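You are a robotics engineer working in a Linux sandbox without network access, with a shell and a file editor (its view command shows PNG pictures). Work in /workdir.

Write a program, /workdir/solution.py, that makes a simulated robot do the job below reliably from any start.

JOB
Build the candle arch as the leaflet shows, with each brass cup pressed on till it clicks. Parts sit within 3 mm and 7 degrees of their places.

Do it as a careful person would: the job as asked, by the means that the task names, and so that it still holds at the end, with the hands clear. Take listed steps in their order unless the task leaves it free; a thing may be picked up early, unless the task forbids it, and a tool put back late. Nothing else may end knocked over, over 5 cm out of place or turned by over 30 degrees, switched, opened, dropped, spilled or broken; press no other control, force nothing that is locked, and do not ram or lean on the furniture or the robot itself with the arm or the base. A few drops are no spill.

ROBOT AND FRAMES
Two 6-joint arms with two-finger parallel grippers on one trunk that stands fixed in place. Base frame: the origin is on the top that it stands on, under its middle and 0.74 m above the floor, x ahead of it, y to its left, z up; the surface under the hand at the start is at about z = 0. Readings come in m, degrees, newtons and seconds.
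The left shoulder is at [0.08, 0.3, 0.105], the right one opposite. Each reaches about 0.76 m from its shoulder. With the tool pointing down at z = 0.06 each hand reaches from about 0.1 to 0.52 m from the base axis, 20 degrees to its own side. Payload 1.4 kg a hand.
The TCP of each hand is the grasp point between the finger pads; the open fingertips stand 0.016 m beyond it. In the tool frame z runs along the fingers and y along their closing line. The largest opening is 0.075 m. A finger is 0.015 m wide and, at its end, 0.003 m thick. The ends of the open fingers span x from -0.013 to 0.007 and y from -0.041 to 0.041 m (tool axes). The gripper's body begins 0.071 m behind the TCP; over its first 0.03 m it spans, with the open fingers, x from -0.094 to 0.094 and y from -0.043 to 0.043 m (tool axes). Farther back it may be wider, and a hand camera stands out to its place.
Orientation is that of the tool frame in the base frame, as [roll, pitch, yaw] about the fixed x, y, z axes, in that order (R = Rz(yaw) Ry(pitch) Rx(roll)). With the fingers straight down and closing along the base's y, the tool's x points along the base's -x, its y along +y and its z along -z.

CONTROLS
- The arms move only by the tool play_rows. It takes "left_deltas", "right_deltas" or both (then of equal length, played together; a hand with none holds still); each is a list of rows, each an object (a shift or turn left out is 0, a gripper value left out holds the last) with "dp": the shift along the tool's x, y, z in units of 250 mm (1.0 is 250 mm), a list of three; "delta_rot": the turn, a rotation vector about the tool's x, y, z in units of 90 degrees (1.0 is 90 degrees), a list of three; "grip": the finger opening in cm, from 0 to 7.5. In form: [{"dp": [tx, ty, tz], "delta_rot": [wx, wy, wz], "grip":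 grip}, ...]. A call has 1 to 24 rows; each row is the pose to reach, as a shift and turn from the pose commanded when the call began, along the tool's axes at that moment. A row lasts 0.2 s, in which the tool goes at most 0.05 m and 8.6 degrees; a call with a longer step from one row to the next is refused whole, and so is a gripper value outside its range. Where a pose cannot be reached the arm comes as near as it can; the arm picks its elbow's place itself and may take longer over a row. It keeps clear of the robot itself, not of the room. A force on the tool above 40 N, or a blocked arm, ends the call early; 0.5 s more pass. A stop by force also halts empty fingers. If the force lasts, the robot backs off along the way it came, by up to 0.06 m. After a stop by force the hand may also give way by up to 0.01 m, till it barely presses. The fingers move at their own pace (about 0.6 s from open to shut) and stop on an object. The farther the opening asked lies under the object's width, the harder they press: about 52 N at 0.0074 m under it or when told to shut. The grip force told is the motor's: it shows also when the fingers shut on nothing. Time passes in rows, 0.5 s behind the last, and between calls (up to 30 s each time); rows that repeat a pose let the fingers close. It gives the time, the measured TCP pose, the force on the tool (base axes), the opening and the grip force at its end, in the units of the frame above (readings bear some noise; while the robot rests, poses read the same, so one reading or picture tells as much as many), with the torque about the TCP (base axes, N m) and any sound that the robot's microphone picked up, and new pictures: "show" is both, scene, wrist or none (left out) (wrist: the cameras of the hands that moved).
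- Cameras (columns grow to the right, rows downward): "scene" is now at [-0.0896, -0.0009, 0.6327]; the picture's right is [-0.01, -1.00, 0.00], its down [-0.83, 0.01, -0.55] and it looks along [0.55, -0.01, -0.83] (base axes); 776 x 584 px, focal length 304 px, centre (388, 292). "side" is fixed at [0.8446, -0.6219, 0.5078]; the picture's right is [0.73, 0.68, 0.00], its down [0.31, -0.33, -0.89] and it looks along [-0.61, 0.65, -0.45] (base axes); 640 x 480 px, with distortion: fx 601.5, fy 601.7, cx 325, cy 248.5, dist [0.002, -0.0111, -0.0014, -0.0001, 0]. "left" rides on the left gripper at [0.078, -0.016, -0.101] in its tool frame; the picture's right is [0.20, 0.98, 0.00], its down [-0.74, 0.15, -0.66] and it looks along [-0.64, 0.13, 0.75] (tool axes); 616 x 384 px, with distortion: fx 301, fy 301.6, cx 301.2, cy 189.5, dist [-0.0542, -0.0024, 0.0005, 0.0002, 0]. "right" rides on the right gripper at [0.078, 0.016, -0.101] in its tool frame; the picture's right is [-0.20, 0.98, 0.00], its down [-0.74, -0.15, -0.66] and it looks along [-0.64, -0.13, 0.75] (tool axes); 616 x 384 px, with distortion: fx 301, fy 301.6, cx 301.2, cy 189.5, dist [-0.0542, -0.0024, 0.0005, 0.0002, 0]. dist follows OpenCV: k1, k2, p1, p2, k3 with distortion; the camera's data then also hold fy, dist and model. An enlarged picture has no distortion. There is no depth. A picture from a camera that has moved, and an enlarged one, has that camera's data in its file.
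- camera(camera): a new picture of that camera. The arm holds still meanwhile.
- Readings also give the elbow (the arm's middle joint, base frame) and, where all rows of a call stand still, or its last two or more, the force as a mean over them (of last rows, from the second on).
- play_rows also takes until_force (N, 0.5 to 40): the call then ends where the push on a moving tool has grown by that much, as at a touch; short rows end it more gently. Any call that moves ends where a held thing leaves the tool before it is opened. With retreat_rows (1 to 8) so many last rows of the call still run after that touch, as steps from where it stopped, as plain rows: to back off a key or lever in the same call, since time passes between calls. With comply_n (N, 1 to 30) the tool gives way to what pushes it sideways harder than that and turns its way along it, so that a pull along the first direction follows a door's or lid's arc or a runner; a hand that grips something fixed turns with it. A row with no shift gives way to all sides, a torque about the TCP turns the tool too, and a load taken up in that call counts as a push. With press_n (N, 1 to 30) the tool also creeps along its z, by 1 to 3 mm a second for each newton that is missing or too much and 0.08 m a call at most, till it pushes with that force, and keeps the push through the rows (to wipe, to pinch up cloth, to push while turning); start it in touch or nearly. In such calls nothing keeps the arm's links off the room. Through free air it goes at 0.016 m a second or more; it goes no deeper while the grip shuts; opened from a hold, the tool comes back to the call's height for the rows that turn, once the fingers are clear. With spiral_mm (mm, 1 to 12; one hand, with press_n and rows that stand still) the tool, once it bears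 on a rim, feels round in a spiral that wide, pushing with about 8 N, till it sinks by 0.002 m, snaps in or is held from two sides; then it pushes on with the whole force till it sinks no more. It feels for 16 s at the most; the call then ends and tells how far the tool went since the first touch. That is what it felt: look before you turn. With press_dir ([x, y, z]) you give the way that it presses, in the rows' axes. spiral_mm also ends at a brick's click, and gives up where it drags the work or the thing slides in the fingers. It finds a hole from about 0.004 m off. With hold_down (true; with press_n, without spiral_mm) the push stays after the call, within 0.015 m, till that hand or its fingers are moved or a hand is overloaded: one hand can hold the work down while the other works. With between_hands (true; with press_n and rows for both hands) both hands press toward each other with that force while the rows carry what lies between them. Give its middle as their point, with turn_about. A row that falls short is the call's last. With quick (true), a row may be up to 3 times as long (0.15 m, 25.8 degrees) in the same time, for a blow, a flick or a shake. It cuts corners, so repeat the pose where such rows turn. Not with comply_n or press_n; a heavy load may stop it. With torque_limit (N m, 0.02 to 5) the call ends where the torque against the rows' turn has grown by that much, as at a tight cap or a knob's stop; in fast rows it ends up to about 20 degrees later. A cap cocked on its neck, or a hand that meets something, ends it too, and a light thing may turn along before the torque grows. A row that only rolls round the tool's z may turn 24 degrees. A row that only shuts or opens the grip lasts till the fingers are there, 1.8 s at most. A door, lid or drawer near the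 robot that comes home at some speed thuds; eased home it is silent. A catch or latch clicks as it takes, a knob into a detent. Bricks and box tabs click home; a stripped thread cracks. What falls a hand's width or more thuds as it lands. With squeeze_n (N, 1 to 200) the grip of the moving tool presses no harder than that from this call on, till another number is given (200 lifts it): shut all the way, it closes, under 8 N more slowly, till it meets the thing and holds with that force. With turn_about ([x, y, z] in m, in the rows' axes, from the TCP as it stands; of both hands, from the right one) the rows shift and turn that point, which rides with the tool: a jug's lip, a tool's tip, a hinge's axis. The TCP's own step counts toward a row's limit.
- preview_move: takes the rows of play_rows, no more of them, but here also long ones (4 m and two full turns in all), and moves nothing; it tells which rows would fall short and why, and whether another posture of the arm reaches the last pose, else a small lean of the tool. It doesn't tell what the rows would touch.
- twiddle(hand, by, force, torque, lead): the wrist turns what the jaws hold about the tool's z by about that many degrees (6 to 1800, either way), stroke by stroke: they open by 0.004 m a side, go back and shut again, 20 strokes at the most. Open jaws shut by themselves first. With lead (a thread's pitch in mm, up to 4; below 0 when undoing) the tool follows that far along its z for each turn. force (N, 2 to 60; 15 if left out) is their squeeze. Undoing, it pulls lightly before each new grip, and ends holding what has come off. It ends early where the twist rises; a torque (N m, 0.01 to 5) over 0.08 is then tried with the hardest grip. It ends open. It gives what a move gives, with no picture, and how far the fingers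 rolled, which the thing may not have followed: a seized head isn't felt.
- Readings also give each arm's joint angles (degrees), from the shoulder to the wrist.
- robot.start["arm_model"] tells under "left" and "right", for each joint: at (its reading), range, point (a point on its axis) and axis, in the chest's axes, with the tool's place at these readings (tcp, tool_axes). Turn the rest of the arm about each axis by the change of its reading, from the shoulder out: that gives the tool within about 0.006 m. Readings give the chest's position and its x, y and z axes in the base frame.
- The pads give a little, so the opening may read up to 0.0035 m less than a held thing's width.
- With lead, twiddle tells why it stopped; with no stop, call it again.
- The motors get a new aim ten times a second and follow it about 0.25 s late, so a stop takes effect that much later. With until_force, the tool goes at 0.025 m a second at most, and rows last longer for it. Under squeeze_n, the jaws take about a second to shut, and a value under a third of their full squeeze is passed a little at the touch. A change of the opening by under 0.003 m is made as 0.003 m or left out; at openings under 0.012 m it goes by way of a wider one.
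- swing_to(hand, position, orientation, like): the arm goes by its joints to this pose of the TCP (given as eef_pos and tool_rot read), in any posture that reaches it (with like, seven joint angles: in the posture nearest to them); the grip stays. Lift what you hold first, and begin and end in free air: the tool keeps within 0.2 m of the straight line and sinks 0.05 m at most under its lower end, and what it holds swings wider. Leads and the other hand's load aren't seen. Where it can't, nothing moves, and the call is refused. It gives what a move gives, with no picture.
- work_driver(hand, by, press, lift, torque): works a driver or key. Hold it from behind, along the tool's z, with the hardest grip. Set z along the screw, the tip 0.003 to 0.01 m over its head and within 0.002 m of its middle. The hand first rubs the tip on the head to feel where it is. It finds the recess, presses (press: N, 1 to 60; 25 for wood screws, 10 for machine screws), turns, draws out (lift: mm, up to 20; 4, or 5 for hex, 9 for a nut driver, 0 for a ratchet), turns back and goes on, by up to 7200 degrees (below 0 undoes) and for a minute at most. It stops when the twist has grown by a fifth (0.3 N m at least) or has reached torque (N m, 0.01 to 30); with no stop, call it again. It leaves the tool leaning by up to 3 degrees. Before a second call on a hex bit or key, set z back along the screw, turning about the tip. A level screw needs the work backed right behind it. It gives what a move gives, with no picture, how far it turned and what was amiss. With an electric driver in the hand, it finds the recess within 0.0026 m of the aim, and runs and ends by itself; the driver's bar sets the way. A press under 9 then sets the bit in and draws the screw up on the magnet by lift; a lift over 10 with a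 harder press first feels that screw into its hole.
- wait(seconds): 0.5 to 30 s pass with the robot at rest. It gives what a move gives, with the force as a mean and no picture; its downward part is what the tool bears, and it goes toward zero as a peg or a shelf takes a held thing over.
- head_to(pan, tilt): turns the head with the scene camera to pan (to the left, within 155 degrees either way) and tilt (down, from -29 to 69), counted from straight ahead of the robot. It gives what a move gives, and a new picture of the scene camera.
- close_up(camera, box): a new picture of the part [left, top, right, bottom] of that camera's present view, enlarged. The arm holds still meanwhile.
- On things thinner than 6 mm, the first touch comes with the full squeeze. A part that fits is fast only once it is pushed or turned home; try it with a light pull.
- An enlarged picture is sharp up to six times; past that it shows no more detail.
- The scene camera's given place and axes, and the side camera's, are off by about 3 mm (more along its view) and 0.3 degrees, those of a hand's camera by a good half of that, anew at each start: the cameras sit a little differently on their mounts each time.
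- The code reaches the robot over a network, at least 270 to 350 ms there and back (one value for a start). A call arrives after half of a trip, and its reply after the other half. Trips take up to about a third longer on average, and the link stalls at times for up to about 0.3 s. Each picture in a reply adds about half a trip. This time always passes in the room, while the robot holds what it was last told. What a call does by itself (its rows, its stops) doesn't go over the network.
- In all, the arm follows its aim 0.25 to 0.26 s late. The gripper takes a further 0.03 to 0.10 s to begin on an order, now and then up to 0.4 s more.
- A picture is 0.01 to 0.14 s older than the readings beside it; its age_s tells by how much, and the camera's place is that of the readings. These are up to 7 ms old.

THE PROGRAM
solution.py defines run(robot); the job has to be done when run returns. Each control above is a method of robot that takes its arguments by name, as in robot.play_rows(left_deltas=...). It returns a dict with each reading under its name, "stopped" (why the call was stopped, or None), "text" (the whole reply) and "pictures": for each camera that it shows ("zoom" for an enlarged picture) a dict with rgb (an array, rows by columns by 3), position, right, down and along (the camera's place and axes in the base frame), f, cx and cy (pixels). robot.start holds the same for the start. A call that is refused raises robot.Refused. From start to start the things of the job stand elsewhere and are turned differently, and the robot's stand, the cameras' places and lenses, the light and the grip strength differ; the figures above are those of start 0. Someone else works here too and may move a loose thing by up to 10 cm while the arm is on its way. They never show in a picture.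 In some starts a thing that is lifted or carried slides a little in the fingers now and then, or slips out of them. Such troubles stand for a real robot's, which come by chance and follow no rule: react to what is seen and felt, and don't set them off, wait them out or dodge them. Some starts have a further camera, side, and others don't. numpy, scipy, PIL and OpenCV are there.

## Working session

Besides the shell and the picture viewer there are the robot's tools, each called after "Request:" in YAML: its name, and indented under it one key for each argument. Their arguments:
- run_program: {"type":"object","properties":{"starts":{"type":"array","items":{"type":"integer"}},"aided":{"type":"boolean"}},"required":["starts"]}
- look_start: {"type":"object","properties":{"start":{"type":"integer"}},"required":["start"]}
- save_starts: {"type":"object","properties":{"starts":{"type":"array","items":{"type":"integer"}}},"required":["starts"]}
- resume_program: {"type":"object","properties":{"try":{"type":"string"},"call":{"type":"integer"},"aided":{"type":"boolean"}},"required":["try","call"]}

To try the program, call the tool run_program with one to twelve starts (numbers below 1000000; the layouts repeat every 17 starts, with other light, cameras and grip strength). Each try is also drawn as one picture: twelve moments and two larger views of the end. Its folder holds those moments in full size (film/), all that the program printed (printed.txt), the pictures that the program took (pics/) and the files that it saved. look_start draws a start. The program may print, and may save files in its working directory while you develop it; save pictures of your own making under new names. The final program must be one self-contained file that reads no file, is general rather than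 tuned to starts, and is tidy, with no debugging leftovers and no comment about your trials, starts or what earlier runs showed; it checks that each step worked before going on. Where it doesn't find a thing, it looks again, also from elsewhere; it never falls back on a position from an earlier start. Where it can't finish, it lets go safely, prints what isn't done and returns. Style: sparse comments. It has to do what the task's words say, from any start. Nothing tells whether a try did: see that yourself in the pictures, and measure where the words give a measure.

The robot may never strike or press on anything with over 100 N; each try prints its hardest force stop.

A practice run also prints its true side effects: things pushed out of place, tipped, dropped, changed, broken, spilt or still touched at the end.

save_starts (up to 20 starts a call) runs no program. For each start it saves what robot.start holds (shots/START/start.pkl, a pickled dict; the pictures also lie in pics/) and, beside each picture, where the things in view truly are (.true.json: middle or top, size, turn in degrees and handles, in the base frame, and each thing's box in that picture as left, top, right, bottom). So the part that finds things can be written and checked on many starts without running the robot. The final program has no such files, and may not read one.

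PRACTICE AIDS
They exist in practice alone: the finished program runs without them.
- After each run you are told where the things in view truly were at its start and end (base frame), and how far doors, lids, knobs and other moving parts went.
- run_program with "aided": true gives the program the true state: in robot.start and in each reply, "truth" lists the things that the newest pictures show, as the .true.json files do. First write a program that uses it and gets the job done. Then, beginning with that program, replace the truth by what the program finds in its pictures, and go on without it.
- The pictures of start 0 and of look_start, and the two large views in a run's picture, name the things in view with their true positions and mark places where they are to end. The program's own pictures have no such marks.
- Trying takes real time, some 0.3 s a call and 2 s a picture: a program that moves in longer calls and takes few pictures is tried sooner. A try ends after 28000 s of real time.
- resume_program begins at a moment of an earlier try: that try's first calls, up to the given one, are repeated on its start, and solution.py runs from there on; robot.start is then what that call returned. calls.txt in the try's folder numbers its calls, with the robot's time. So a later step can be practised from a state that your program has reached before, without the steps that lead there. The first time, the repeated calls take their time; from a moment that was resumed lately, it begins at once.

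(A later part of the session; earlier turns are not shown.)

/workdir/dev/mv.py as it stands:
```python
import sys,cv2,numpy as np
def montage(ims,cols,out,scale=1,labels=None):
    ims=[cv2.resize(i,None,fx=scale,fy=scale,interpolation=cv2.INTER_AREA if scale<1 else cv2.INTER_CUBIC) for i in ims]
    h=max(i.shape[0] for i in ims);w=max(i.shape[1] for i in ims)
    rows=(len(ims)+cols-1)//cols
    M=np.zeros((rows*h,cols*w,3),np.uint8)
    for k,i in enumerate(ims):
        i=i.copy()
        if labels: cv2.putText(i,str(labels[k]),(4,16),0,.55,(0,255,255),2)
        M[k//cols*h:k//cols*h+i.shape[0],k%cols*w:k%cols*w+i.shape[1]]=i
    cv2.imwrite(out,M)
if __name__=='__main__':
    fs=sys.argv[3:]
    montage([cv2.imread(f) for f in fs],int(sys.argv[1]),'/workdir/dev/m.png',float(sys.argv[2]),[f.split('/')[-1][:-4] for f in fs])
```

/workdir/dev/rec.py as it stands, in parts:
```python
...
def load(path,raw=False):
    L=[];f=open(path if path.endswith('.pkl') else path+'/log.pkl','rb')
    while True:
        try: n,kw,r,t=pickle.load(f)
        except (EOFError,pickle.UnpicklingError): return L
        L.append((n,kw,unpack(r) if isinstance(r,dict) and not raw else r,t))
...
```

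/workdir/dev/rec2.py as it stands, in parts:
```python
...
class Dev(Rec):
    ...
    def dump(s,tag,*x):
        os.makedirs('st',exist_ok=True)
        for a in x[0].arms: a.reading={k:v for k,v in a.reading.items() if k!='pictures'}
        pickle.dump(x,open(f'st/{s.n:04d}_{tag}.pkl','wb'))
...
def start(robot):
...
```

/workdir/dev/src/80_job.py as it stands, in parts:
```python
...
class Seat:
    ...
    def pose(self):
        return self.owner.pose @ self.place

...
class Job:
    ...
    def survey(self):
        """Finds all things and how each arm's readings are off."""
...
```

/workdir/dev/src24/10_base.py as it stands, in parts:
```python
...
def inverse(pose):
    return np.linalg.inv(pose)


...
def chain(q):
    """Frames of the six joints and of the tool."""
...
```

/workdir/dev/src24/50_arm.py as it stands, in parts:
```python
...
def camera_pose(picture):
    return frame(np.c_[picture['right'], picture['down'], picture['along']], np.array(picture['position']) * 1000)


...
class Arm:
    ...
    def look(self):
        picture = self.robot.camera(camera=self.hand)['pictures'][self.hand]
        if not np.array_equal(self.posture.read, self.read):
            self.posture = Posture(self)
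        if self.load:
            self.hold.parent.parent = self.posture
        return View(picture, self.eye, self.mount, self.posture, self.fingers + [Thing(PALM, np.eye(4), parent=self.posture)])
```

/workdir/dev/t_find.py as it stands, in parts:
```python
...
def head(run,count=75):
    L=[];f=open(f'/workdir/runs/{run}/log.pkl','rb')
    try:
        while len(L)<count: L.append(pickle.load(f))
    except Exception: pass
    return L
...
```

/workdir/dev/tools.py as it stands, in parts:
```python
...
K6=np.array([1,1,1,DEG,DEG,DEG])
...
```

View /workdir/dev/m.png

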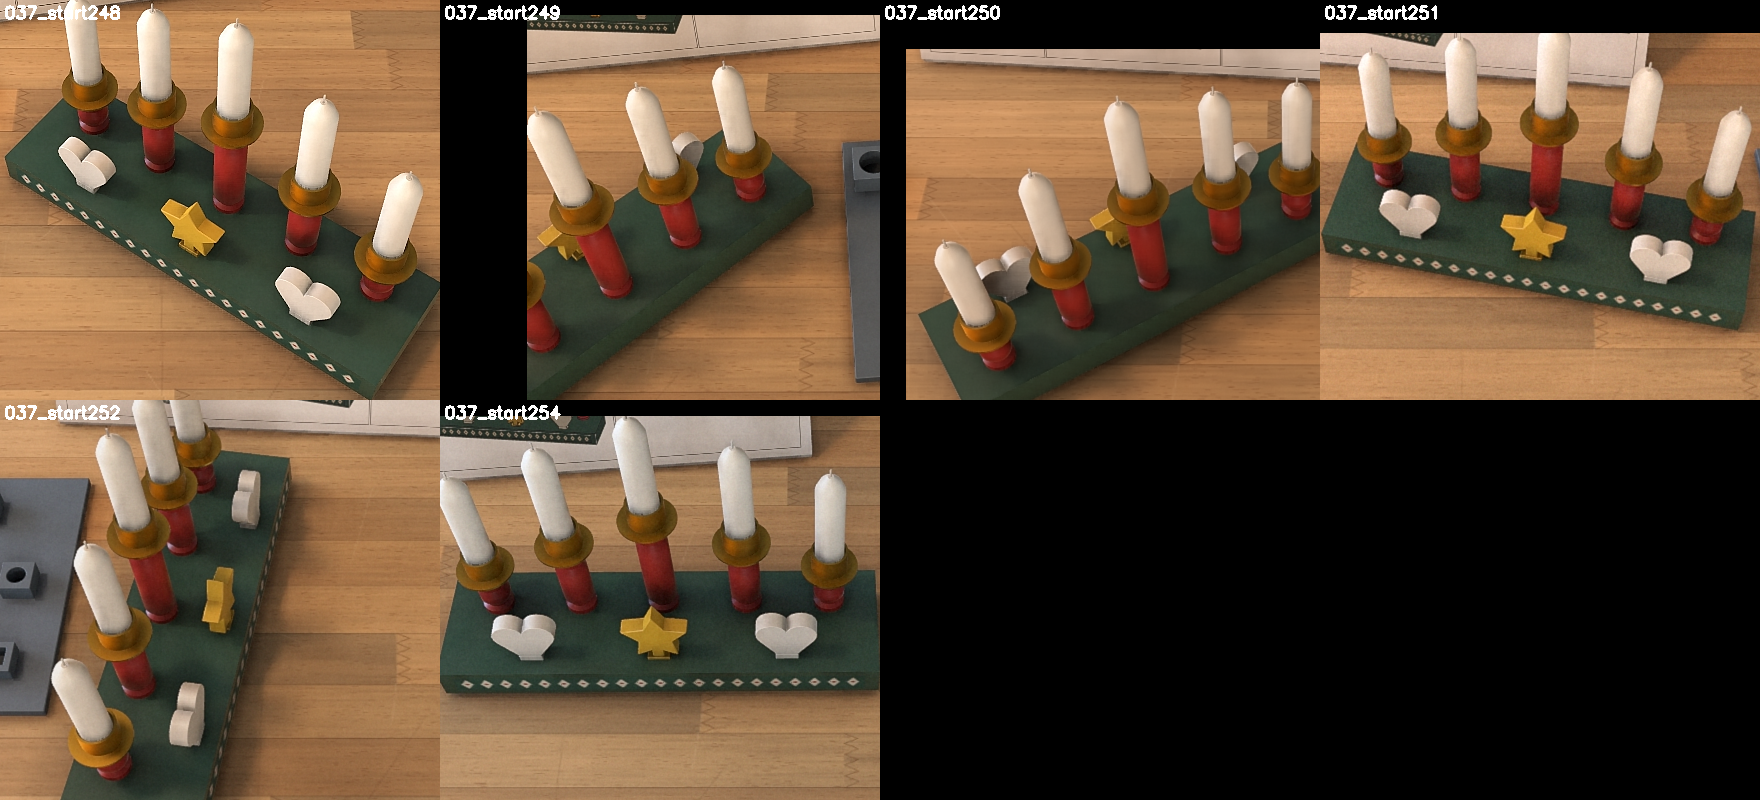

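Request:
run_program:
  starts: [255,256,257,258,261,262]

```text
start 255: the program ran to its end; ended at 920 s after 560 calls; force stops 0; side effects: none; picture: runs/038_start255/film.png
truly, at the start (base frame, m): candle arch foot middle [0.35, 0.021, 0.014], turned -85.0 degrees; short column middle [0.396, 0.473, 0.027], turned 143.0 degrees; medium column middle [0.328, 0.192, 0.029], turned 3.0 degrees; tall column middle [0.34, 0.345, 0.06], turned -90.0 degrees; medium column middle [0.367, 0.265, 0.047], turned 146.0 degrees; short column middle [0.239, 0.215, 0.027], turned 50.0 degrees; wooden heart middle [0.272, 0.425, 0.034], turned -90.0 degrees; wooden star middle [0.272, 0.345, 0.039], turned -90.0 degrees; wooden heart middle [0.272, 0.265, 0.034], turned -90.0 degrees; arch candle middle [0.422, -0.187, 0.052], turned -93.0 degrees; arch candle middle [0.419, -0.235, 0.052], turned -93.0 degrees; arch candle middle [0.417, -0.283, 0.052], turned -93.0 degrees; arch candle middle [0.414, -0.331, 0.052], turned -93.0 degrees; arch candle middle [0.412, -0.379, 0.052], turned -93.0 degrees; brass candle cup middle [0.279, -0.194, 0.022], turned -93.0 degrees; brass candle cup middle [0.16, -0.371, 0.014], turned -97.0 degrees
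truly, at the end (base frame, m): candle arch foot middle [0.35, 0.021, 0.014], turned -85.0 degrees; short column middle [0.377, -0.096, 0.039], turned 90.0 degrees; medium column middle [0.372, -0.036, 0.051], turned -19.0 degrees; tall column middle [0.367, 0.023, 0.064], turned -116.0 degrees; medium column middle [0.362, 0.083, 0.051], turned 135.0 degrees; short column middle [0.357, 0.142, 0.039], turned 19.0 degrees; wooden heart middle [0.315, 0.109, 0.04], turned 95.0 degrees; wooden star middle [0.323, 0.019, 0.045], turned 95.0 degrees; wooden heart middle [0.331, -0.07, 0.04], turned -85.0 degrees; arch candle middle [0.357, 0.142, 0.113], turned -55.0 degrees; arch candle middle [0.372, -0.036, 0.138], turned -75.0 degrees; arch candle middle [0.361, 0.083, 0.138], turned -56.0 degrees; arch candle middle [0.377, -0.096, 0.113], turned -75.0 degrees; arch candle middle [0.367, 0.023, 0.163], turned 16.0 degrees; brass candle cup middle [0.357, 0.142, 0.072], turned -69.0 degrees; brass candle cup middle [0.367, 0.023, 0.122], turned -81.0 degrees
The candle arch is built.

start 256: the program ran to its end; ended at 972 s after 571 calls; force stops 0; side effects: none; picture: runs/038_start256/film.png
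truly, at the start (base frame, m): candle arch foot middle [0.324, -0.069, 0.014], turned -93.0 degrees; short column middle [0.356, 0.226, 0.035], turned 132.0 degrees; medium column middle [0.419, 0.128, 0.039], turned -140.0 degrees; tall column middle [0.335, 0.283, 0.06], turned -90.0 degrees; medium column middle [0.421, 0.371, 0.047], turned 133.0 degrees; short column middle [0.363, 0.326, 0.035], turned -6.0 degrees; wooden heart middle [0.267, 0.363, 0.034], turned -90.0 degrees; wooden star middle [0.267, 0.283, 0.039], turned -90.0 degrees; wooden heart middle [0.267, 0.203, 0.034], turned -90.0 degrees; arch candle middle [0.41, -0.289, 0.052], turned -90.0 degrees; arch candle middle [0.41, -0.337, 0.052], turned -90.0 degrees; arch candle middle [0.41, -0.385, 0.052], turned -90.0 degrees; arch candle middle [0.41, -0.433, 0.052], turned -90.0 degrees; arch candle middle [0.41, -0.481, 0.052], turned -90.0 degrees; brass candle cup middle [0.255, -0.267, 0.022], turned -113.0 degrees; brass candle cup middle [0.195, -0.34, 0.014], turned -128.0 degrees
truly, at the end (base frame, m): candle arch foot middle [0.324, -0.069, 0.014], turned -93.0 degrees; short column middle [0.346, 0.05, 0.039], turned 112.0 degrees; medium column middle [0.338, -0.129, 0.051], turned -155.0 degrees; tall column middle [0.341, -0.07, 0.064], turned -138.0 degrees; medium column middle [0.344, -0.01, 0.051], turned 113.0 degrees; short column middle [0.336, -0.19, 0.039], turned -55.0 degrees; wooden heart middle [0.301, 0.022, 0.04], turned 88.0 degrees; wooden star middle [0.297, -0.068, 0.045], turned -93.0 degrees; wooden heart middle [0.293, -0.158, 0.04], turned -93.0 degrees; arch candle middle [0.347, 0.05, 0.113], turned -43.0 degrees; arch candle middle [0.336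, -0.19, 0.113], turned -82.0 degrees; arch candle middle [0.344, -0.01, 0.138], turned -56.0 degrees; arch candle middle [0.338, -0.13, 0.138], turned -72.0 degrees; arch candle middle [0.341, -0.069, 0.163], turned 6.0 degrees; brass candle cup middle [0.336, -0.19, 0.072], turned -89.0 degrees; brass candle cup middle [0.346, 0.05, 0.072], turned -147.0 degrees
The candle arch is built.

start 257: the program ran to its end; ended at 1005 s after 573 calls; force stops 0; side effects: none; picture: runs/038_start257/film.png
truly, at the start (base frame, m): candle arch foot middle [0.287, -0.16, 0.014], turned -38.0 degrees; short column middle [0.485, 0.252, 0.011], turned -91.0 degrees; medium column middle [0.384, 0.075, 0.047], turned 159.0 degrees; tall column middle [0.34, 0.145, 0.06], turned -90.0 degrees; medium column middle [0.418, 0.138, 0.047], turned 20.0 degrees; short column middle [0.34, 0.06, 0.035], turned -90.0 degrees; wooden heart middle [0.272, 0.225, 0.034], turned -90.0 degrees; wooden star middle [0.272, 0.145, 0.039], turned -90.0 degrees; wooden heart middle [0.272, 0.065, 0.034], turned -90.0 degrees; arch candle middle [0.41, -0.389, 0.052], turned -90.0 degrees; arch candle middle [0.41, -0.437, 0.052], turned -90.0 degrees; arch candle middle [0.41, -0.485, 0.052], turned -90.0 degrees; arch candle middle [0.41, -0.533, 0.052], turned -90.0 degrees; arch candle middle [0.41, -0.581, 0.052], turned -90.0 degrees; brass candle cup middle [0.268, -0.403, 0.022], turned -90.0 degrees; brass candle cup middle [0.11, -0.454, 0.014], turned 88.0 degrees
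truly, at the end (base frame, m): candle arch foot middle [0.287, -0.161, 0.014], turned -38.0 degrees; short column middle [0.393, -0.22, 0.039], turned -167.0 degrees; medium column middle [0.345, -0.183, 0.051], turned 133.0 degrees; tall column middle [0.298, -0.147, 0.064], turned -131.0 degrees; medium column middle [0.25, -0.11, 0.051], turned -43.0 degrees; short column middle [0.203, -0.074, 0.039], turned -30.0 degrees; wooden heart middle [0.342, -0.237, 0.04], turned 143.0 degrees; wooden star middle [0.271, -0.182, 0.045], turned -38.0 degrees; wooden heart middle [0.199, -0.127, 0.04], turned 142.0 degrees; arch candle middle [0.203, -0.074, 0.113], turned -57.0 degrees; arch candle middle [0.394, -0.22, 0.113], turned -67.0 degrees; arch candle middle [0.25, -0.11, 0.138], turned 2.0 degrees; arch candle middle [0.346, -0.183, 0.138], turned -77.0 degrees; arch candle middle [0.298, -0.147, 0.163], turned -30.0 degrees; brass candle cup middle [0.203, -0.074, 0.072], turned -70.0 degrees; brass candle cup middle [0.298, -0.147, 0.122], turned 140.0 degrees
The candle arch is built.

start 258: the program ran to its end; ended at 1130 s after 617 calls; force stops 0; side effects: none; picture: runs/038_start258/film.png
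truly, at the start (base frame, m): candle arch foot middle [0.293, 0.02, 0.014], turned 178.0 degrees; short column middle [0.387, 0.346, 0.035], turned -168.0 degrees; medium column middle [0.423, 0.445, 0.047], turned -69.0 degrees; tall column middle [0.34, 0.345, 0.06], turned -90.0 degrees; medium column middle [0.246, 0.215, 0.039], turned -106.0 degrees; short column middle [0.313, 0.447, 0.035], turned 31.0 degrees; wooden heart middle [0.272, 0.425, 0.034], turned -90.0 degrees; wooden star middle [0.272, 0.345, 0.039], turned -90.0 degrees; wooden heart middle [0.272, 0.265, 0.034], turned -90.0 degrees; arch candle middle [0.41, -0.189, 0.052], turned -90.0 degrees; arch candle middle [0.41, -0.237, 0.052], turned -90.0 degrees; arch candle middle [0.41, -0.285, 0.052], turned -90.0 degrees; arch candle middle [0.41, -0.333, 0.052], turned -90.0 degrees; arch candle middle [0.41, -0.381, 0.052], turned -90.0 degrees; brass candle cup middle [0.236, -0.191, 0.022], turned -54.0 degrees; brass candle cup middle [0.214, -0.357, 0.014], turned 114.0 degrees
truly, at the end (base frame, m): candle arch foot middle [0.294, 0.019, 0.014], turned 179.0 degrees; short column middle [0.413, -0.001, 0.039], turned -165.0 degrees; medium column middle [0.234, 0.003, 0.051], turned -116.0 degrees; tall column middle [0.293, 0.002, 0.064], turned -121.0 degrees; medium column middle [0.353, 0.001, 0.051], turned -147.0 degrees; short column middle [0.173, 0.005, 0.039], turned 36.0 degrees; wooden heart middle [0.384, 0.044, 0.04], turned 179.0 degrees; wooden star middle [0.294, 0.046, 0.045], turned 179.0 degrees; wooden heart middle [0.204, 0.048, 0.04], turned 178.0 degrees; arch candle middle [0.173, 0.005, 0.113], turned -31.0 degrees; arch candle middle [0.414, -0.001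, 0.113], turned -61.0 degrees; arch candle middle [0.354, 0.001, 0.138], turned -51.0 degrees; arch candle middle [0.234, 0.003, 0.138], turned 9.0 degrees; arch candle middle [0.294, 0.002, 0.163], turned 19.0 degrees; brass candle cup middle [0.353, 0.001, 0.097], turned -2.0 degrees; brass candle cup middle [0.173, 0.005, 0.072], turned 88.0 degrees
Trying again: the short column left the fingers.
Trying again: the short column left the fingers.
The candle arch is built.

start 261: the program ran to its end; ended at 2060 s after 994 calls; force stops 0; side effects: none; picture: runs/038_start261/film.png
truly, at the start (base frame, m): candle arch foot middle [0.343, -0.173, 0.014], turned -100.0 degrees; short column middle [0.471, 0.296, 0.011], turned -19.0 degrees; medium column middle [0.401, 0.152, 0.047], turned 132.0 degrees; tall column middle [0.343, 0.146, 0.06], turned -93.0 degrees; medium column middle [0.245, 0.227, 0.047], turned 161.0 degrees; short column middle [0.399, 0.227, 0.035], turned 81.0 degrees; wooden heart middle [0.279, 0.229, 0.034], turned -93.0 degrees; wooden star middle [0.275, 0.15, 0.039], turned -93.0 degrees; wooden heart middle [0.27, 0.07, 0.034], turned -93.0 degrees; arch candle middle [0.41, -0.389, 0.052], turned -90.0 degrees; arch candle middle [0.41, -0.437, 0.052], turned -90.0 degrees; arch candle middle [0.41, -0.485, 0.052], turned -90.0 degrees; arch candle middle [0.41, -0.533, 0.052], turned -90.0 degrees; arch candle middle [0.41, -0.581, 0.052], turned -90.0 degrees; brass candle cup middle [0.233, -0.355, 0.014], turned -86.0 degrees; brass candle cup middle [0.246, -0.515, 0.022], turned -100.0 degrees
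truly, at the end (base frame, m): candle arch foot middle [0.343, -0.173, 0.014], turned -100.0 degrees; short column middle [0.338, -0.295, 0.039], turned -139.0 degrees; medium column middle [0.371, -0.117, 0.051], turned 104.0 degrees; tall column middle [0.36, -0.177, 0.064], turned -131.0 degrees; medium column middle [0.349, -0.235, 0.051], turned 114.0 degrees; short column middle [0.382, -0.059, 0.039], turned 50.0 degrees; wooden heart middle [0.3, -0.257, 0.04], turned -100.0 degrees; wooden star middle [0.317, -0.168, 0.045], turned -101.0 degrees; wooden heart middle [0.333, -0.08, 0.04], turned -100.0 degrees; arch candle middle [0.383, -0.059, 0.113], turned -61.0 degrees; arch candle middle [0.338, -0.295, 0.113], turned -64.0 degrees; arch candle middle [0.181, -0.085, 0.044], turned -9.0 degrees; arch candle middle [0.464, -0.145, 0.044], turned 10.0 degrees; arch candle middle [0.443, -0.289, 0.044], turned -1.0 degrees; brass candle cup middle [0.338, -0.295, 0.072], turned -30.0 degrees; brass candle cup middle [0.349, -0.235, 0.097], turned -40.0 degrees
Trying again: the candle does not sit right.
Trying again: the cup is not where it was.
Trying again: the cup is not where it was.
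Trying again: the cup is not where it was.
Trying again: the cup is not where it was.
Trying again: the cup is not where it was.
Trying again: the cup is not where it was.
Trying again: the cup is not where it was.
Trying again: the cup is not where it was.
Not done: placing a candle, placing a candle, placing a candle, placing a candle

start 262: the program ran to its end; ended at 1583 s after 828 calls; force stops 0; side effects: none; picture: runs/038_start262/film.png
truly, at the start (base frame, m): candle arch foot middle [0.322, 0.143, 0.014], turned -90.0 degrees; short column middle [0.413, 0.509, 0.035], turned 19.0 degrees; medium column middle [0.343, 0.329, 0.047], turned 9.0 degrees; tall column middle [0.34, 0.445, 0.06], turned -90.0 degrees; medium column middle [0.287, 0.604, 0.011], turned -172.0 degrees; short column middle [0.408, 0.449, 0.035], turned -95.0 degrees; wooden heart middle [0.272, 0.525, 0.034], turned -90.0 degrees; wooden star middle [0.272, 0.445, 0.039], turned -90.0 degrees; wooden heart middle [0.272, 0.365, 0.034], turned -90.0 degrees; arch candle middle [0.41, -0.089, 0.052], turned -90.0 degrees; arch candle middle [0.41, -0.137, 0.052], turned -90.0 degrees; arch candle middle [0.41, -0.185, 0.052], turned -90.0 degrees; arch candle middle [0.41, -0.233, 0.052], turned -90.0 degrees; arch candle middle [0.41, -0.281, 0.052], turned -90.0 degrees; brass candle cup middle [0.291, -0.082, 0.022], turned -166.0 degrees; brass candle cup middle [0.268, -0.185, 0.022], turned -90.0 degrees
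truly, at the end (base frame, m): candle arch foot middle [0.312, 0.147, 0.014], turned -88.0 degrees; short column middle [0.332, 0.028, 0.039], turned 110.0 degrees; medium column middle [0.327, 0.208, 0.051], turned 99.0 degrees; tall column middle [0.329, 0.148, 0.064], turned -38.0 degrees; medium column middle [0.33, 0.088, 0.051], turned -74.0 degrees; short column middle [0.325, 0.268, 0.039], turned -119.0 degrees; wooden heart middle [0.287, 0.056, 0.04], turned 92.0 degrees; wooden star middle [0.285, 0.147, 0.045], turned -88.0 degrees; wooden heart middle [0.282, 0.237, 0.04], turned -88.0 degrees; arch candle middle [0.326, 0.267, 0.113], turned -48.0 degrees; arch candle middle [0.327, 0.208, 0.138], turned -51.0 degrees; arch candle middle [0.331, 0.088, 0.138], turned -58.0 degrees; arch candle middle [0.332, 0.027, 0.113], turned 1.0 degrees; arch candle middle [0.329, 0.148, 0.163], turned 22.0 degrees; brass candle cup middle [0.332, 0.028, 0.072], turned -80.0 degrees; brass candle cup middle [0.331, 0.088, 0.097], turned -46.0 degrees
Trying again: the short column is not where it was.
Trying again: the medium column is not where it was.
The candle arch is built.
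```

```bash
cd /workdir
ls runs/038_start261; ls runs/038_start261/pics | wc -l; head -c 600 runs/038_start261/calls.txt; echo; grep -n "head_to" runs/038_start261/calls.txt | cut -c1-150; cat dev/pm.py
```

```text
calls.txt
film
film.png
pics
printed.txt
solution.py
758
1 2.2 s wait
2 7.8 s play_rows
3 12.9 s play_rows
4 14.5 s head_to
5 15.1 s close_up
6 15.6 s close_up
7 16.2 s close_up
8 24.8 s play_rows
9 26.1 s play_rows
10 26.4 s camera
11 29.3 s play_rows
12 29.7 s camera
13 32.5 s play_rows
14 32.9 s camera
15 35.6 s play_rows
16 35.9 s camera
17 37.6 s play_rows
18 37.9 s camera
19 39.9 s play_rows
20 40.2 s camera
21 43.1 s play_rows
22 43.5 s camera
23 50.5 s play_rows
24 54.3 s play_rows
25 58.6 s play_rows
26 58.9 s camera
27 61.7 s play_rows
28 62.1 s camera
29 64.9 s play_rows
30 65.3 s camera
31 68.7 s play_rows
32 69.0 s camera
33 72.5 s play
4:4 14.5 s head_to
519:519 887.9 s head_to
599:599 1120.3 s head_to
615:615 1153.7 s head_to
688:688 1360.5 s head_to
704:704 1393.7 s head_to
790:790 1635.9 s head_to
807:807 1672.6 s head_to
840:840 1756.9 s head_to
856:856 1788.8 s head_to
875:875 1822.8 s head_to
891:891 1857.0 s head_to
911:911 1893.2 s head_to
926:926 1923.0 s head_to
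945:945 1961.2 s head_to
961:961 1994.4 s head_to
980:980 2030.8 s head_to
# montage of pictures: pm.py RUN n,n,n [cols]
import sys,glob,cv2,numpy as np
r=sys.argv[1];cols=int(sys.argv[3]) if len(sys.argv)>3 else 4;out=[]
for n in sys.argv[2].split(','):
    p=glob.glob(f'{r}/pics/{int(n):03d}_*.png')[0];im=cv2.imread(p)
    im=im[20:370,70:536] if im.shape[0]==384 else im
    im=cv2.resize(im,(466,350),interpolation=cv2.INTER_AREA);cv2.putText(im,p.split('/')[-1],(4,18),0,.55,(255,255,255),2);out.append(im)
while len(out)%cols: out.append(0*out[0])
cv2.imwrite('dev/m.png',np.vstack([np.hstack(out[k:k+cols]) for k in range(0,len(out),cols)]))
```

View /workdir/runs/038_start261/film.png

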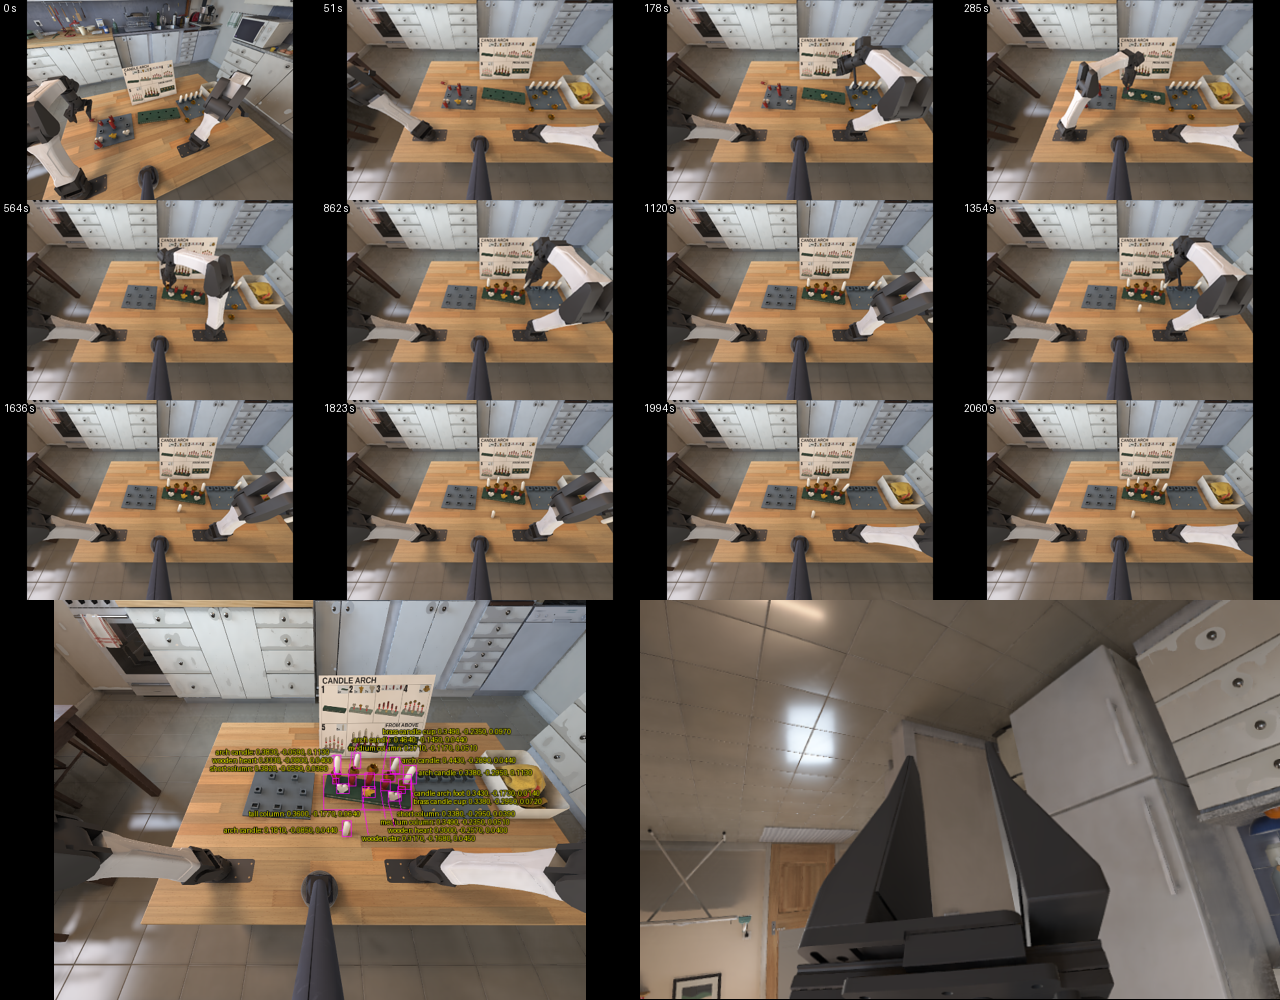

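```bash
cd /workdir; sed -n 495,600p runs/038_start261/calls.txt | grep -v play_rows | tr '\n' ';'; echo; ls runs/038_start261/pics | grep png | awk -F_ '$1>=500 && $1<=625' | tr '\n' ' '
```

```text
503 862.5 s camera;504 863.1 s close_up;506 865.2 s camera;507 865.8 s close_up;514 876.6 s camera;515 877.2 s close_up;516 880.0 s wait;519 887.9 s head_to;520 888.4 s close_up;521 889.0 s close_up;522 889.6 s close_up;524 903.7 s camera;526 907.0 s camera;529 917.3 s camera;531 920.5 s camera;533 924.6 s camera;535 928.6 s camera;537 942.5 s camera;539 946.8 s camera;541 951.7 s camera;543 956.3 s camera;545 960.4 s camera;547 964.3 s camera;549 967.6 s camera;551 971.9 s camera;553 990.2 s camera;555 994.2 s camera;557 997.9 s camera;559 1002.1 s camera;561 1005.6 s camera;563 1009.9 s camera;565 1024.9 s camera;567 1028.9 s camera;569 1044.7 s camera;571 1048.8 s camera;573 1053.3 s camera;575 1057.0 s camera;577 1060.7 s camera;579 1065.9 s camera;581 1070.9 s camera;583 1075.8 s camera;586 1095.8 s camera;587 1096.3 s close_up;594 1109.4 s camera;595 1109.9 s close_up;596 1112.8 s wait;599 1120.3 s head_to;600 1120.9 s close_up;
500_zoom.png 513_right.png 514_zoom.png 523_right.png 524_zoom.png 527_right.png 528_zoom.png 536_right.png 537_zoom.png 539_right.png 540_zoom.png 550_right.png 551_zoom.png 553_right.png 554_zoom.png 561_right.png 562_zoom.png 566_scene.png 567_zoom.png 568_zoom.png 569_zoom.png 571_right.png 573_right.png 576_left.png 578_left.png 580_left.png 582_left.png 585_left.png 587_left.png 589_left.png 591_left.png 593_left.png 595_left.png 597_left.png 599_left.png 601_left.png 604_left.png 606_left.png 608_left.png 610_left.png 612_left.png 614_left.png 616_left.png 618_left.png 621_left.png 623_left.png 625_left.png 
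```

```bash
cd /workdir; python3 - <<'EOF'
import cv2,numpy as np
r='runs/038_start261/pics/'
ims=[cv2.imread(r+n+'.png') for n in('561_right','562_zoom','569_zoom','571_right','573_right','568_zoom')]
ims=[cv2.resize(i,(640,480)) if i.shape[0]!=384 else cv2.copyMakeBorder(i,48,48,12,12,0) for i in ims]
cv2.imwrite('dev/m.png',np.vstack([np.hstack(ims[:3]),np.hstack(ims[3:])]))
EOF
```

```text
(no output)
```

View /workdir/dev/m.png

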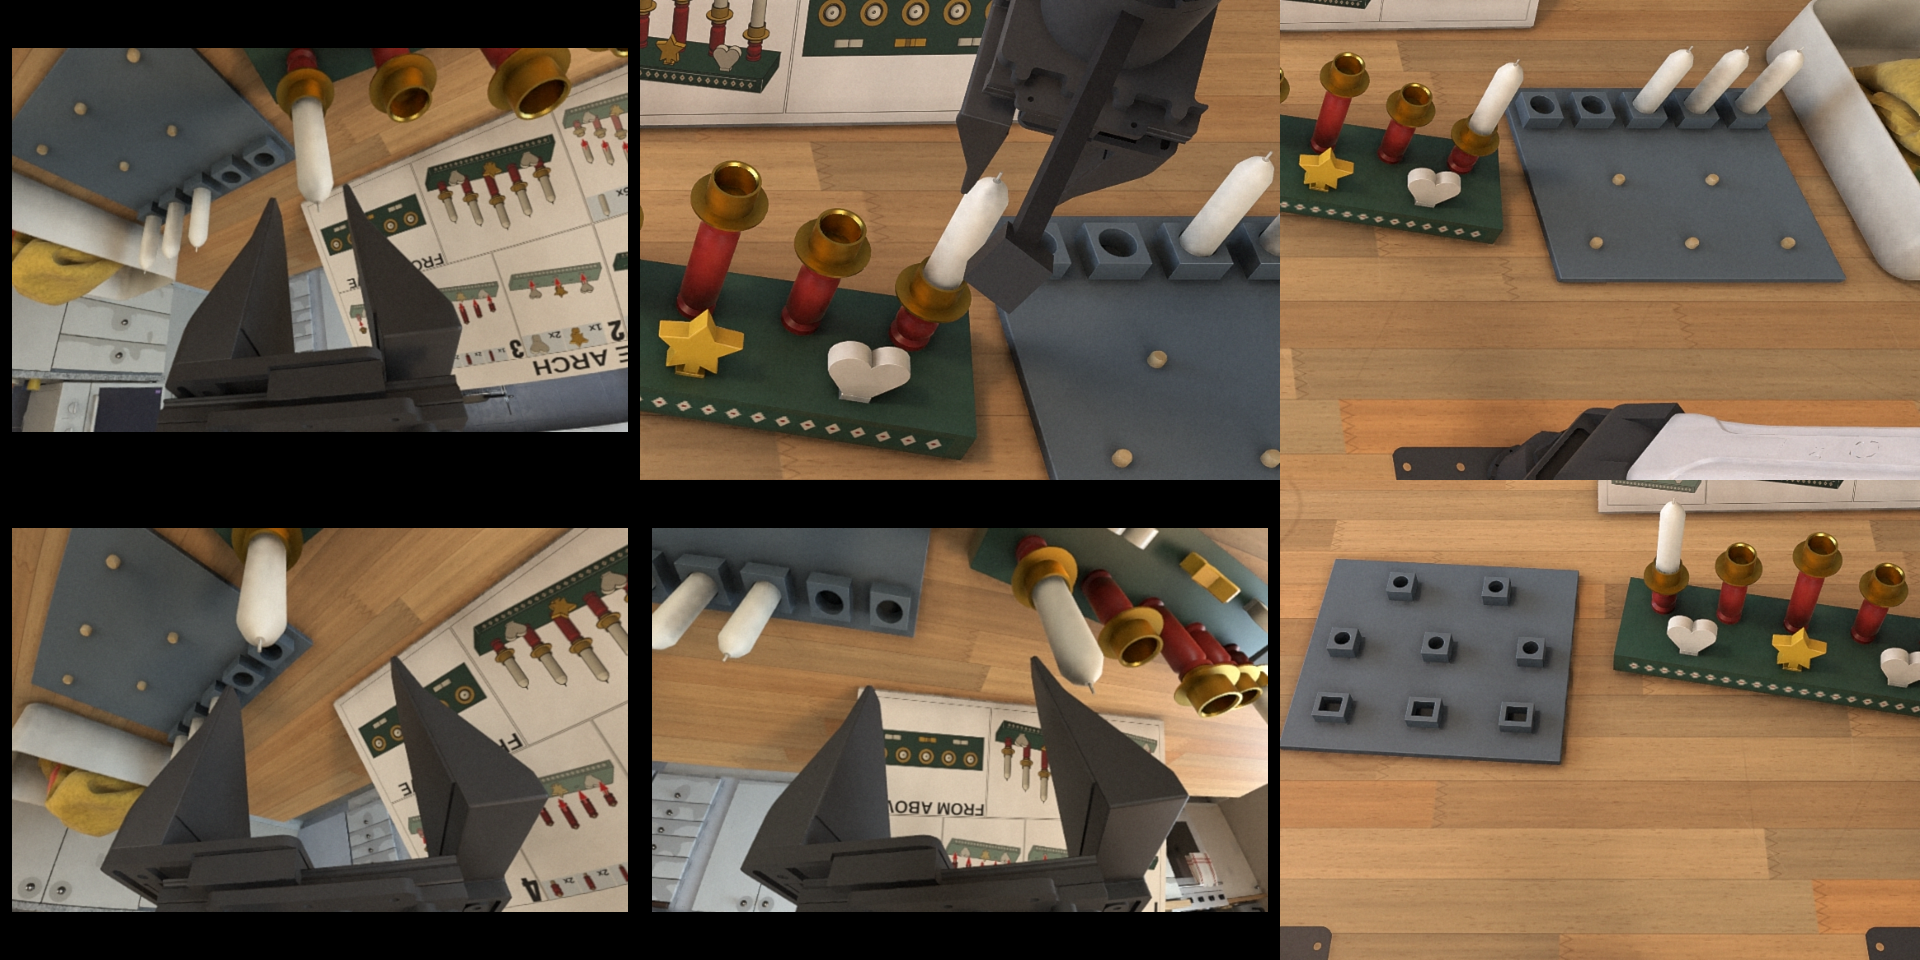

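```bash
cd /workdir; cat runs/038_start261/pics/571_right.json; echo; cat runs/038_start261/pics/569_zoom.json; echo; cat runs/038_start261/pics/566_scene.json; echo; ls runs/038_start261/pics | grep png | head -40 | tr '\n' ' '; cat dev/rec.py; cat dev/replay.py; ls runs/038_start261/pics | grep png | awk -F_ '$1>=625 && $1<=700' | tr '\n' ' '
```

```text
{"position": [0.3105, -0.2348, 0.2534], "right": [0.7156, 0.6975, -0.0366], "down": [0.4909, -0.465, 0.7368], "along": [0.497, -0.5452, -0.6751], "f": 301.0, "cx": 301.2, "cy": 189.5, "fy": 301.6, "dist": [-0.0542, -0.0024, 0.0005, 0.0002, 0], "model": "radial", "age_s": 0.123}
{"position": [-0.09, 0.0001, 0.6321], "right": [0.0014, -1.0, 0.0], "down": [-0.8385, -0.0012, -0.5449], "along": [0.5449, 0.0008, -0.8385], "f": 1022.0, "cx": -185.4, "cy": 247.4, "age_s": 0.111}
{"position": [-0.09, 0.0001, 0.6321], "right": [0.0014, -1.0, 0.0], "down": [-0.8385, -0.0012, -0.5449], "along": [0.5449, 0.0008, -0.8385], "f": 297.6, "cx": 388.0, "cy": 292.0, "age_s": 0.121}
000_left.png 000_right.png 000_scene.png 000_side.png 006_scene.png 007_zoom.png 008_zoom.png 009_zoom.png 013_left.png 015_left.png 018_left.png 020_left.png 023_left.png 025_left.png 028_left.png 034_right.png 036_right.png 039_right.png 041_right.png 044_right.png 046_right.png 049_right.png 056_left.png 058_left.png 061_left.png 062_zoom.png 070_left.png 071_zoom.png 074_left.png 075_zoom.png 087_left.png 088_zoom.png 095_right.png 096_zoom.png 1002_scene.png 1003_zoom.png 1004_zoom.png 1005_zoom.png 1007_right.png 1008_zoom.png import pickle,cv2,numpy as np,time
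def pack(r):
    r=dict(r);P={}
    for k,p in r.get('pictures',{}).items():
        p=dict(p);p['rgb']=cv2.imencode('.png',p['rgb'],[cv2.IMWRITE_PNG_COMPRESSION,1])[1];P[k]=p
    r['pictures']=P;return r
def unpack(r):
    r=dict(r);r['pictures']={k:dict(p,rgb=cv2.imdecode(p['rgb'],1)) for k,p in r['pictures'].items()};return r
class Rec:
    def __init__(s,robot):
        s._r=robot;s.start=robot.start;s.Refused=robot.Refused;s.f=open('log.pkl','wb');s.tag='';s.n=0
        s.put('start',{},robot.start)
    def put(s,n,kw,r): pickle.dump((n,kw,pack(r) if isinstance(r,dict) else r,s.tag),s.f);s.f.flush()
    def __getattr__(s,n):
        def call(**kw):
            s.n+=1
            try: r=getattr(s._r,n)(**kw)
            except s.Refused as e:
                s.put(n,kw,str(e));raise
            s.put(n,kw,r);return r
        return call
def load(path,raw=False):
    L=[];f=open(path if path.endswith('.pkl') else path+'/log.pkl','rb')
    while True:
        try: n,kw,r,t=pickle.load(f)
        except (EOFError,pickle.UnpicklingError): return L
        L.append((n,kw,unpack(r) if isinstance(r,dict) and not raw else r,t))
class Dev(Rec):
    k=0
    def snap(s,view,fit):
        from tools import overlay
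        s.k+=1
        im=overlay(view,fit.scene,2);cv2.imwrite(f'fit{s.k:03d}_c{s.n}.jpg',im,[cv2.IMWRITE_JPEG_QUALITY,90]);print(f'    [fit{s.k:03d} call {s.n}]')
# state(run,n): the job as dumped before call n+1, with a robot that replays the logged replies from there on
from tools import *
import pickle,rec,rec2
LOGS={}
class Replay:
    class Refused(Exception): pass
    def __init__(s,L,n): s.L,s.n=L,n
    def __getattr__(s,name):
        if name=='snap' or name.startswith('__'): raise AttributeError
        def call(**kw):
            s.n+=1;n,k,r,t=s.L[s.n];assert n==name,(n,name,s.n);r=rec.unpack(r);s.truth=r.get('truth');return r
        return call
def state(run,n,tag='align'):
    run=f'/workdir/runs/{run}'
    if run not in LOGS: LOGS[run]=load(run,raw=True)
    job,*args=pickle.load(open(f'{run}/st/{n:04d}_{tag}.pkl','rb'))
    job.robot=Replay(LOGS[run],n)
    for a in job.arms: a.robot=job.robot
    return job,args
def dumps(run,tag='align'):
    return sorted(int(f.split('/')[-1][:4]) for f in glob.glob(f'/workdir/runs/{run}/st/*_{tag}.pkl'))
625_left.png 627_left.png 629_left.png 631_left.png 633_left.png 636_right.png 637_zoom.png 645_right.png 646_zoom.png 650_scene.png 651_zoom.png 652_zoom.png 653_zoom.png 655_right.png 656_zoom.png 662_right.png 663_zoom.png 666_scene.png 667_zoom.png 668_zoom.png 669_zoom.png 671_right.png 673_right.png 677_left.png 679_left.png 681_left.png 683_left.png 685_left.png 688_left.png 690_left.png 692_left.png 694_left.png 696_left.png 698_left.png 700_left.png 
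```

Request:
save_starts:
  starts: [261,262]

```text
shots/261: start.pkl, pics/000_scene.true.json, pics/000_right.true.json, pics/000_left.true.json, pics/000_side.true.json
shots/262: start.pkl, pics/000_scene.true.json, pics/000_right.true.json, pics/000_left.true.json, pics/000_side.true.json
```

```bash
cd /workdir/dev; export OMP_NUM_THREADS=1 OPENBLAS_NUM_THREADS=1; cat > offl.py <<'EOF'
# offline job from the pictures of an unlogged run
from tools import *
import pickle,rec2
class Fake:
    class Refused(Exception): pass
    def __init__(s,run,start):
        s.start=pickle.load(open(f'/workdir/shots/{start}/start.pkl','rb'))
        s.files=sorted((int(p.split('/')[-1].split('_')[0]),p) for p in glob.glob(f'/workdir/runs/{run}/pics/*.png'));s.at=0
    def next(s,kind,peek=False):
        n,p=next(((n,p) for n,p in s.files if n>s.at),(0,''))
        if not p.endswith(kind+'.png'): return None
        if not peek: s.at=n
        d=json.load(open(p[:-3]+'json'));d['rgb']=cv2.imread(p)[...,::-1].copy();return d
    def head_to(s,**k): return {'pictures':{'scene':s.next('scene')}}
    def close_up(s,**k): return {'pictures':{'zoom':s.next('zoom')}}
    def camera(s,camera): return {'pictures':{camera:s.next(camera)}}
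def pose_arm(job,arm,gap=75):
    pic=job.robot.next(arm.hand,True);tool=camera_pose(pic)@inverse(arm.eye)
    arm.reading=dict(arm.reading,**{arm.hand+'_tool_rot':Rotation.from_matrix(tool[:3,:3]).as_euler('xyz',degrees=True),arm.hand+'_eef_pos':tool[:3,3]/1000,arm.hand+'_finger_gap':gap/1000})
def park(job,arm):
    tool=arm.home@chain(arm.parked)[-1]
    arm.reading=dict(arm.reading,**{arm.hand+'_tool_rot':Rotation.from_matrix(tool[:3,:3]).as_euler('xyz',degrees=True),arm.hand+'_eef_pos':tool[:3,3]/1000})
def hand_views(job,arm,target,wishes):
    out=[]
    for w in wishes:
        if job.robot.next(arm.hand,True) is None: break
        pose_arm(job,arm);out.append(arm.look())
    print('hand views',arm.hand,np.round(target),len(out),job.robot.at)
    return out
Job.park=park;Job.hand_views=hand_views
def surveyed(run,start):
    job=Job(Fake(run,start));job.survey();return job
EOF
python3 - <<'EOF' 2>&1 | grep -v "    fit" | cut -c1-200
from offl import *
job=surveyed('038_start261',261)
r=job.robot;job.robot=None
for a in job.arms: a.robot=None;a.reading={k:v for k,v in a.reading.items() if k!='pictures'}
job.scene=None
pickle.dump(job,open('j261.pkl','wb'))
print(job.foot.pose.round(2),job.head.value/K6)
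EOF
```

```text
fixture foot [0.   0.46 1.95]
fixture wood tray [0.   1.25 2.48 0.35 0.32]
fixture candle tray [0.   2.55 0.7 ]
fixture leaflet 1.62
fixture basket 1.08
hand views left [349. 149.  10.] 3 18
hand views left [ 349. -171.   14.] 4 28
calibrate left 7 [1.9 1.8 0.9 1.4 0.8 0.9 2.5] [-0.5  1.3 -0.2  1.9  2.1  1.6] [11.5  1.6 -0. ]
hand views right [ 346. -483.   12.] 3 39
hand views right [ 349. -171.   14.] 4 49
calibrate right 7 [1.9 1.8 3.4 1.3 2.6 0.8 1.7] [ 0.   0.1 -0.3 -6.1  0.5  1.5] [-20.3  -1.4   1.5]
stock [0.74 0.63 0.81 0.82 0.84 0.78 0.8  0.85 0.74]
   BEST cup [ 239.6 -352.5   13.5] 0 [(np.float64(0.66), np.float64(150.7), 0), (np.float64(0.67), np.float64(130.5), 0), (np.float64(0.34), np.float64(15.8), 180), (np.float64(0.33), np.float64(11.5)
   filled 0.49 6 [ 247. -340.   10.]
   BEST cup [ 372.1 -486.3   22.4] 1 [(np.float64(0.72), np.float64(189.3), 1), (np.float64(0.68), np.float64(143.3), 1), (np.float64(0.68), np.float64(143.2), 2), (np.float64(0.53), np.float64(65.7),
   filled 0.49 6 [ 366. -487.   10.]
   BEST cup [ 335.9 -399.3   22.4] 0 [(np.float64(0.71), np.float64(140.4), 0), (np.float64(0.66), np.float64(104.1), 2), (np.float64(0.45), np.float64(39.5), 29), (np.float64(0.43), np.float64(27.5),
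   filled 0.22 6 [ 331. -396.   10.]
   BEST cup [ 252.9 -512.7   22. ] 0 [(np.float64(0.64), np.float64(121.7), 0), (np.float64(0.46), np.float64(43.4), 23), (np.float64(0.36), np.float64(21.0), 180), (np.float64(0.4), np.float64(18.1),
   filled 0.26 6 [ 254. -515.   10.]
   BEST cup [ 181.5 -467.    13.9] 0 [(np.float64(0.65), np.float64(118.7), 0), (np.float64(0.63), np.float64(96.2), 0), (np.float64(0.37), np.float64(22.2), 48), (np.float64(0.34), np.float64(13.0), 
   filled 0.41 6 [ 191. -452.   10.]
   BEST medium column [407.4 155.8  46.9] 0 [(np.float64(0.82), np.float64(196.0), 0), (np.float64(0.83), np.float64(164.4), 0)] 2
   filled 0.66 6 [408. 150.  22.]
   BEST short column [404.5 230.4  34.7] 1 [(np.float64(0.9), np.float64(191.5), 1), (np.float64(0.9), np.float64(162.2), 1), (np.float64(0.39), np.float64(33.6), 142), (np.float64(0.37), np.float64(3
   filled 0.74 6 [408. 227.  22.]
   BEST short column [477.1 299.7   9.9] 91 [(np.float64(0.69), np.float64(114.4), 91), (np.float64(0.69), np.float64(89.4), 92), (np.float64(0.56), np.float64(88.7), 89), (np.float64(0.61), np.float6
   filled 0.35 6 [471. 304.  10.]
   BEST medium column [250.6 230.5  47.3] 0 [(np.float64(0.89), np.float64(225.7), 0), (np.float64(0.89), np.float64(193.5), 0), (np.float64(0.5), np.float64(77.3), 2), (np.float64(0.47), np.float64(5
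   filled 0.68 6 [254. 227.  22.]
search: missing [] looks at [[477.0, 300.0, 10.0]]
hand views left [477. 300.  10.] 2 58
   BEST short column [476.8 299.4  10.3] 91 [(np.float64(0.67), np.float64(131.1), 91), (np.float64(0.67), np.float64(111.9), 92), (np.float64(0.68), np.float64(110.3), 91), (np.float64(0.5), np.float
   filled 0.6 6 [471. 304.  10.]
search: missing [] looks at []
[[  -0.18    0.98    0.    349.89]
 [  -0.98   -0.18    0.   -170.43]
 [   0.      0.      1.      0.  ]
 [   0.      0.      0.      1.  ]] [ 0.06 -0.27  5.03  0.04  0.22  0.13]
```

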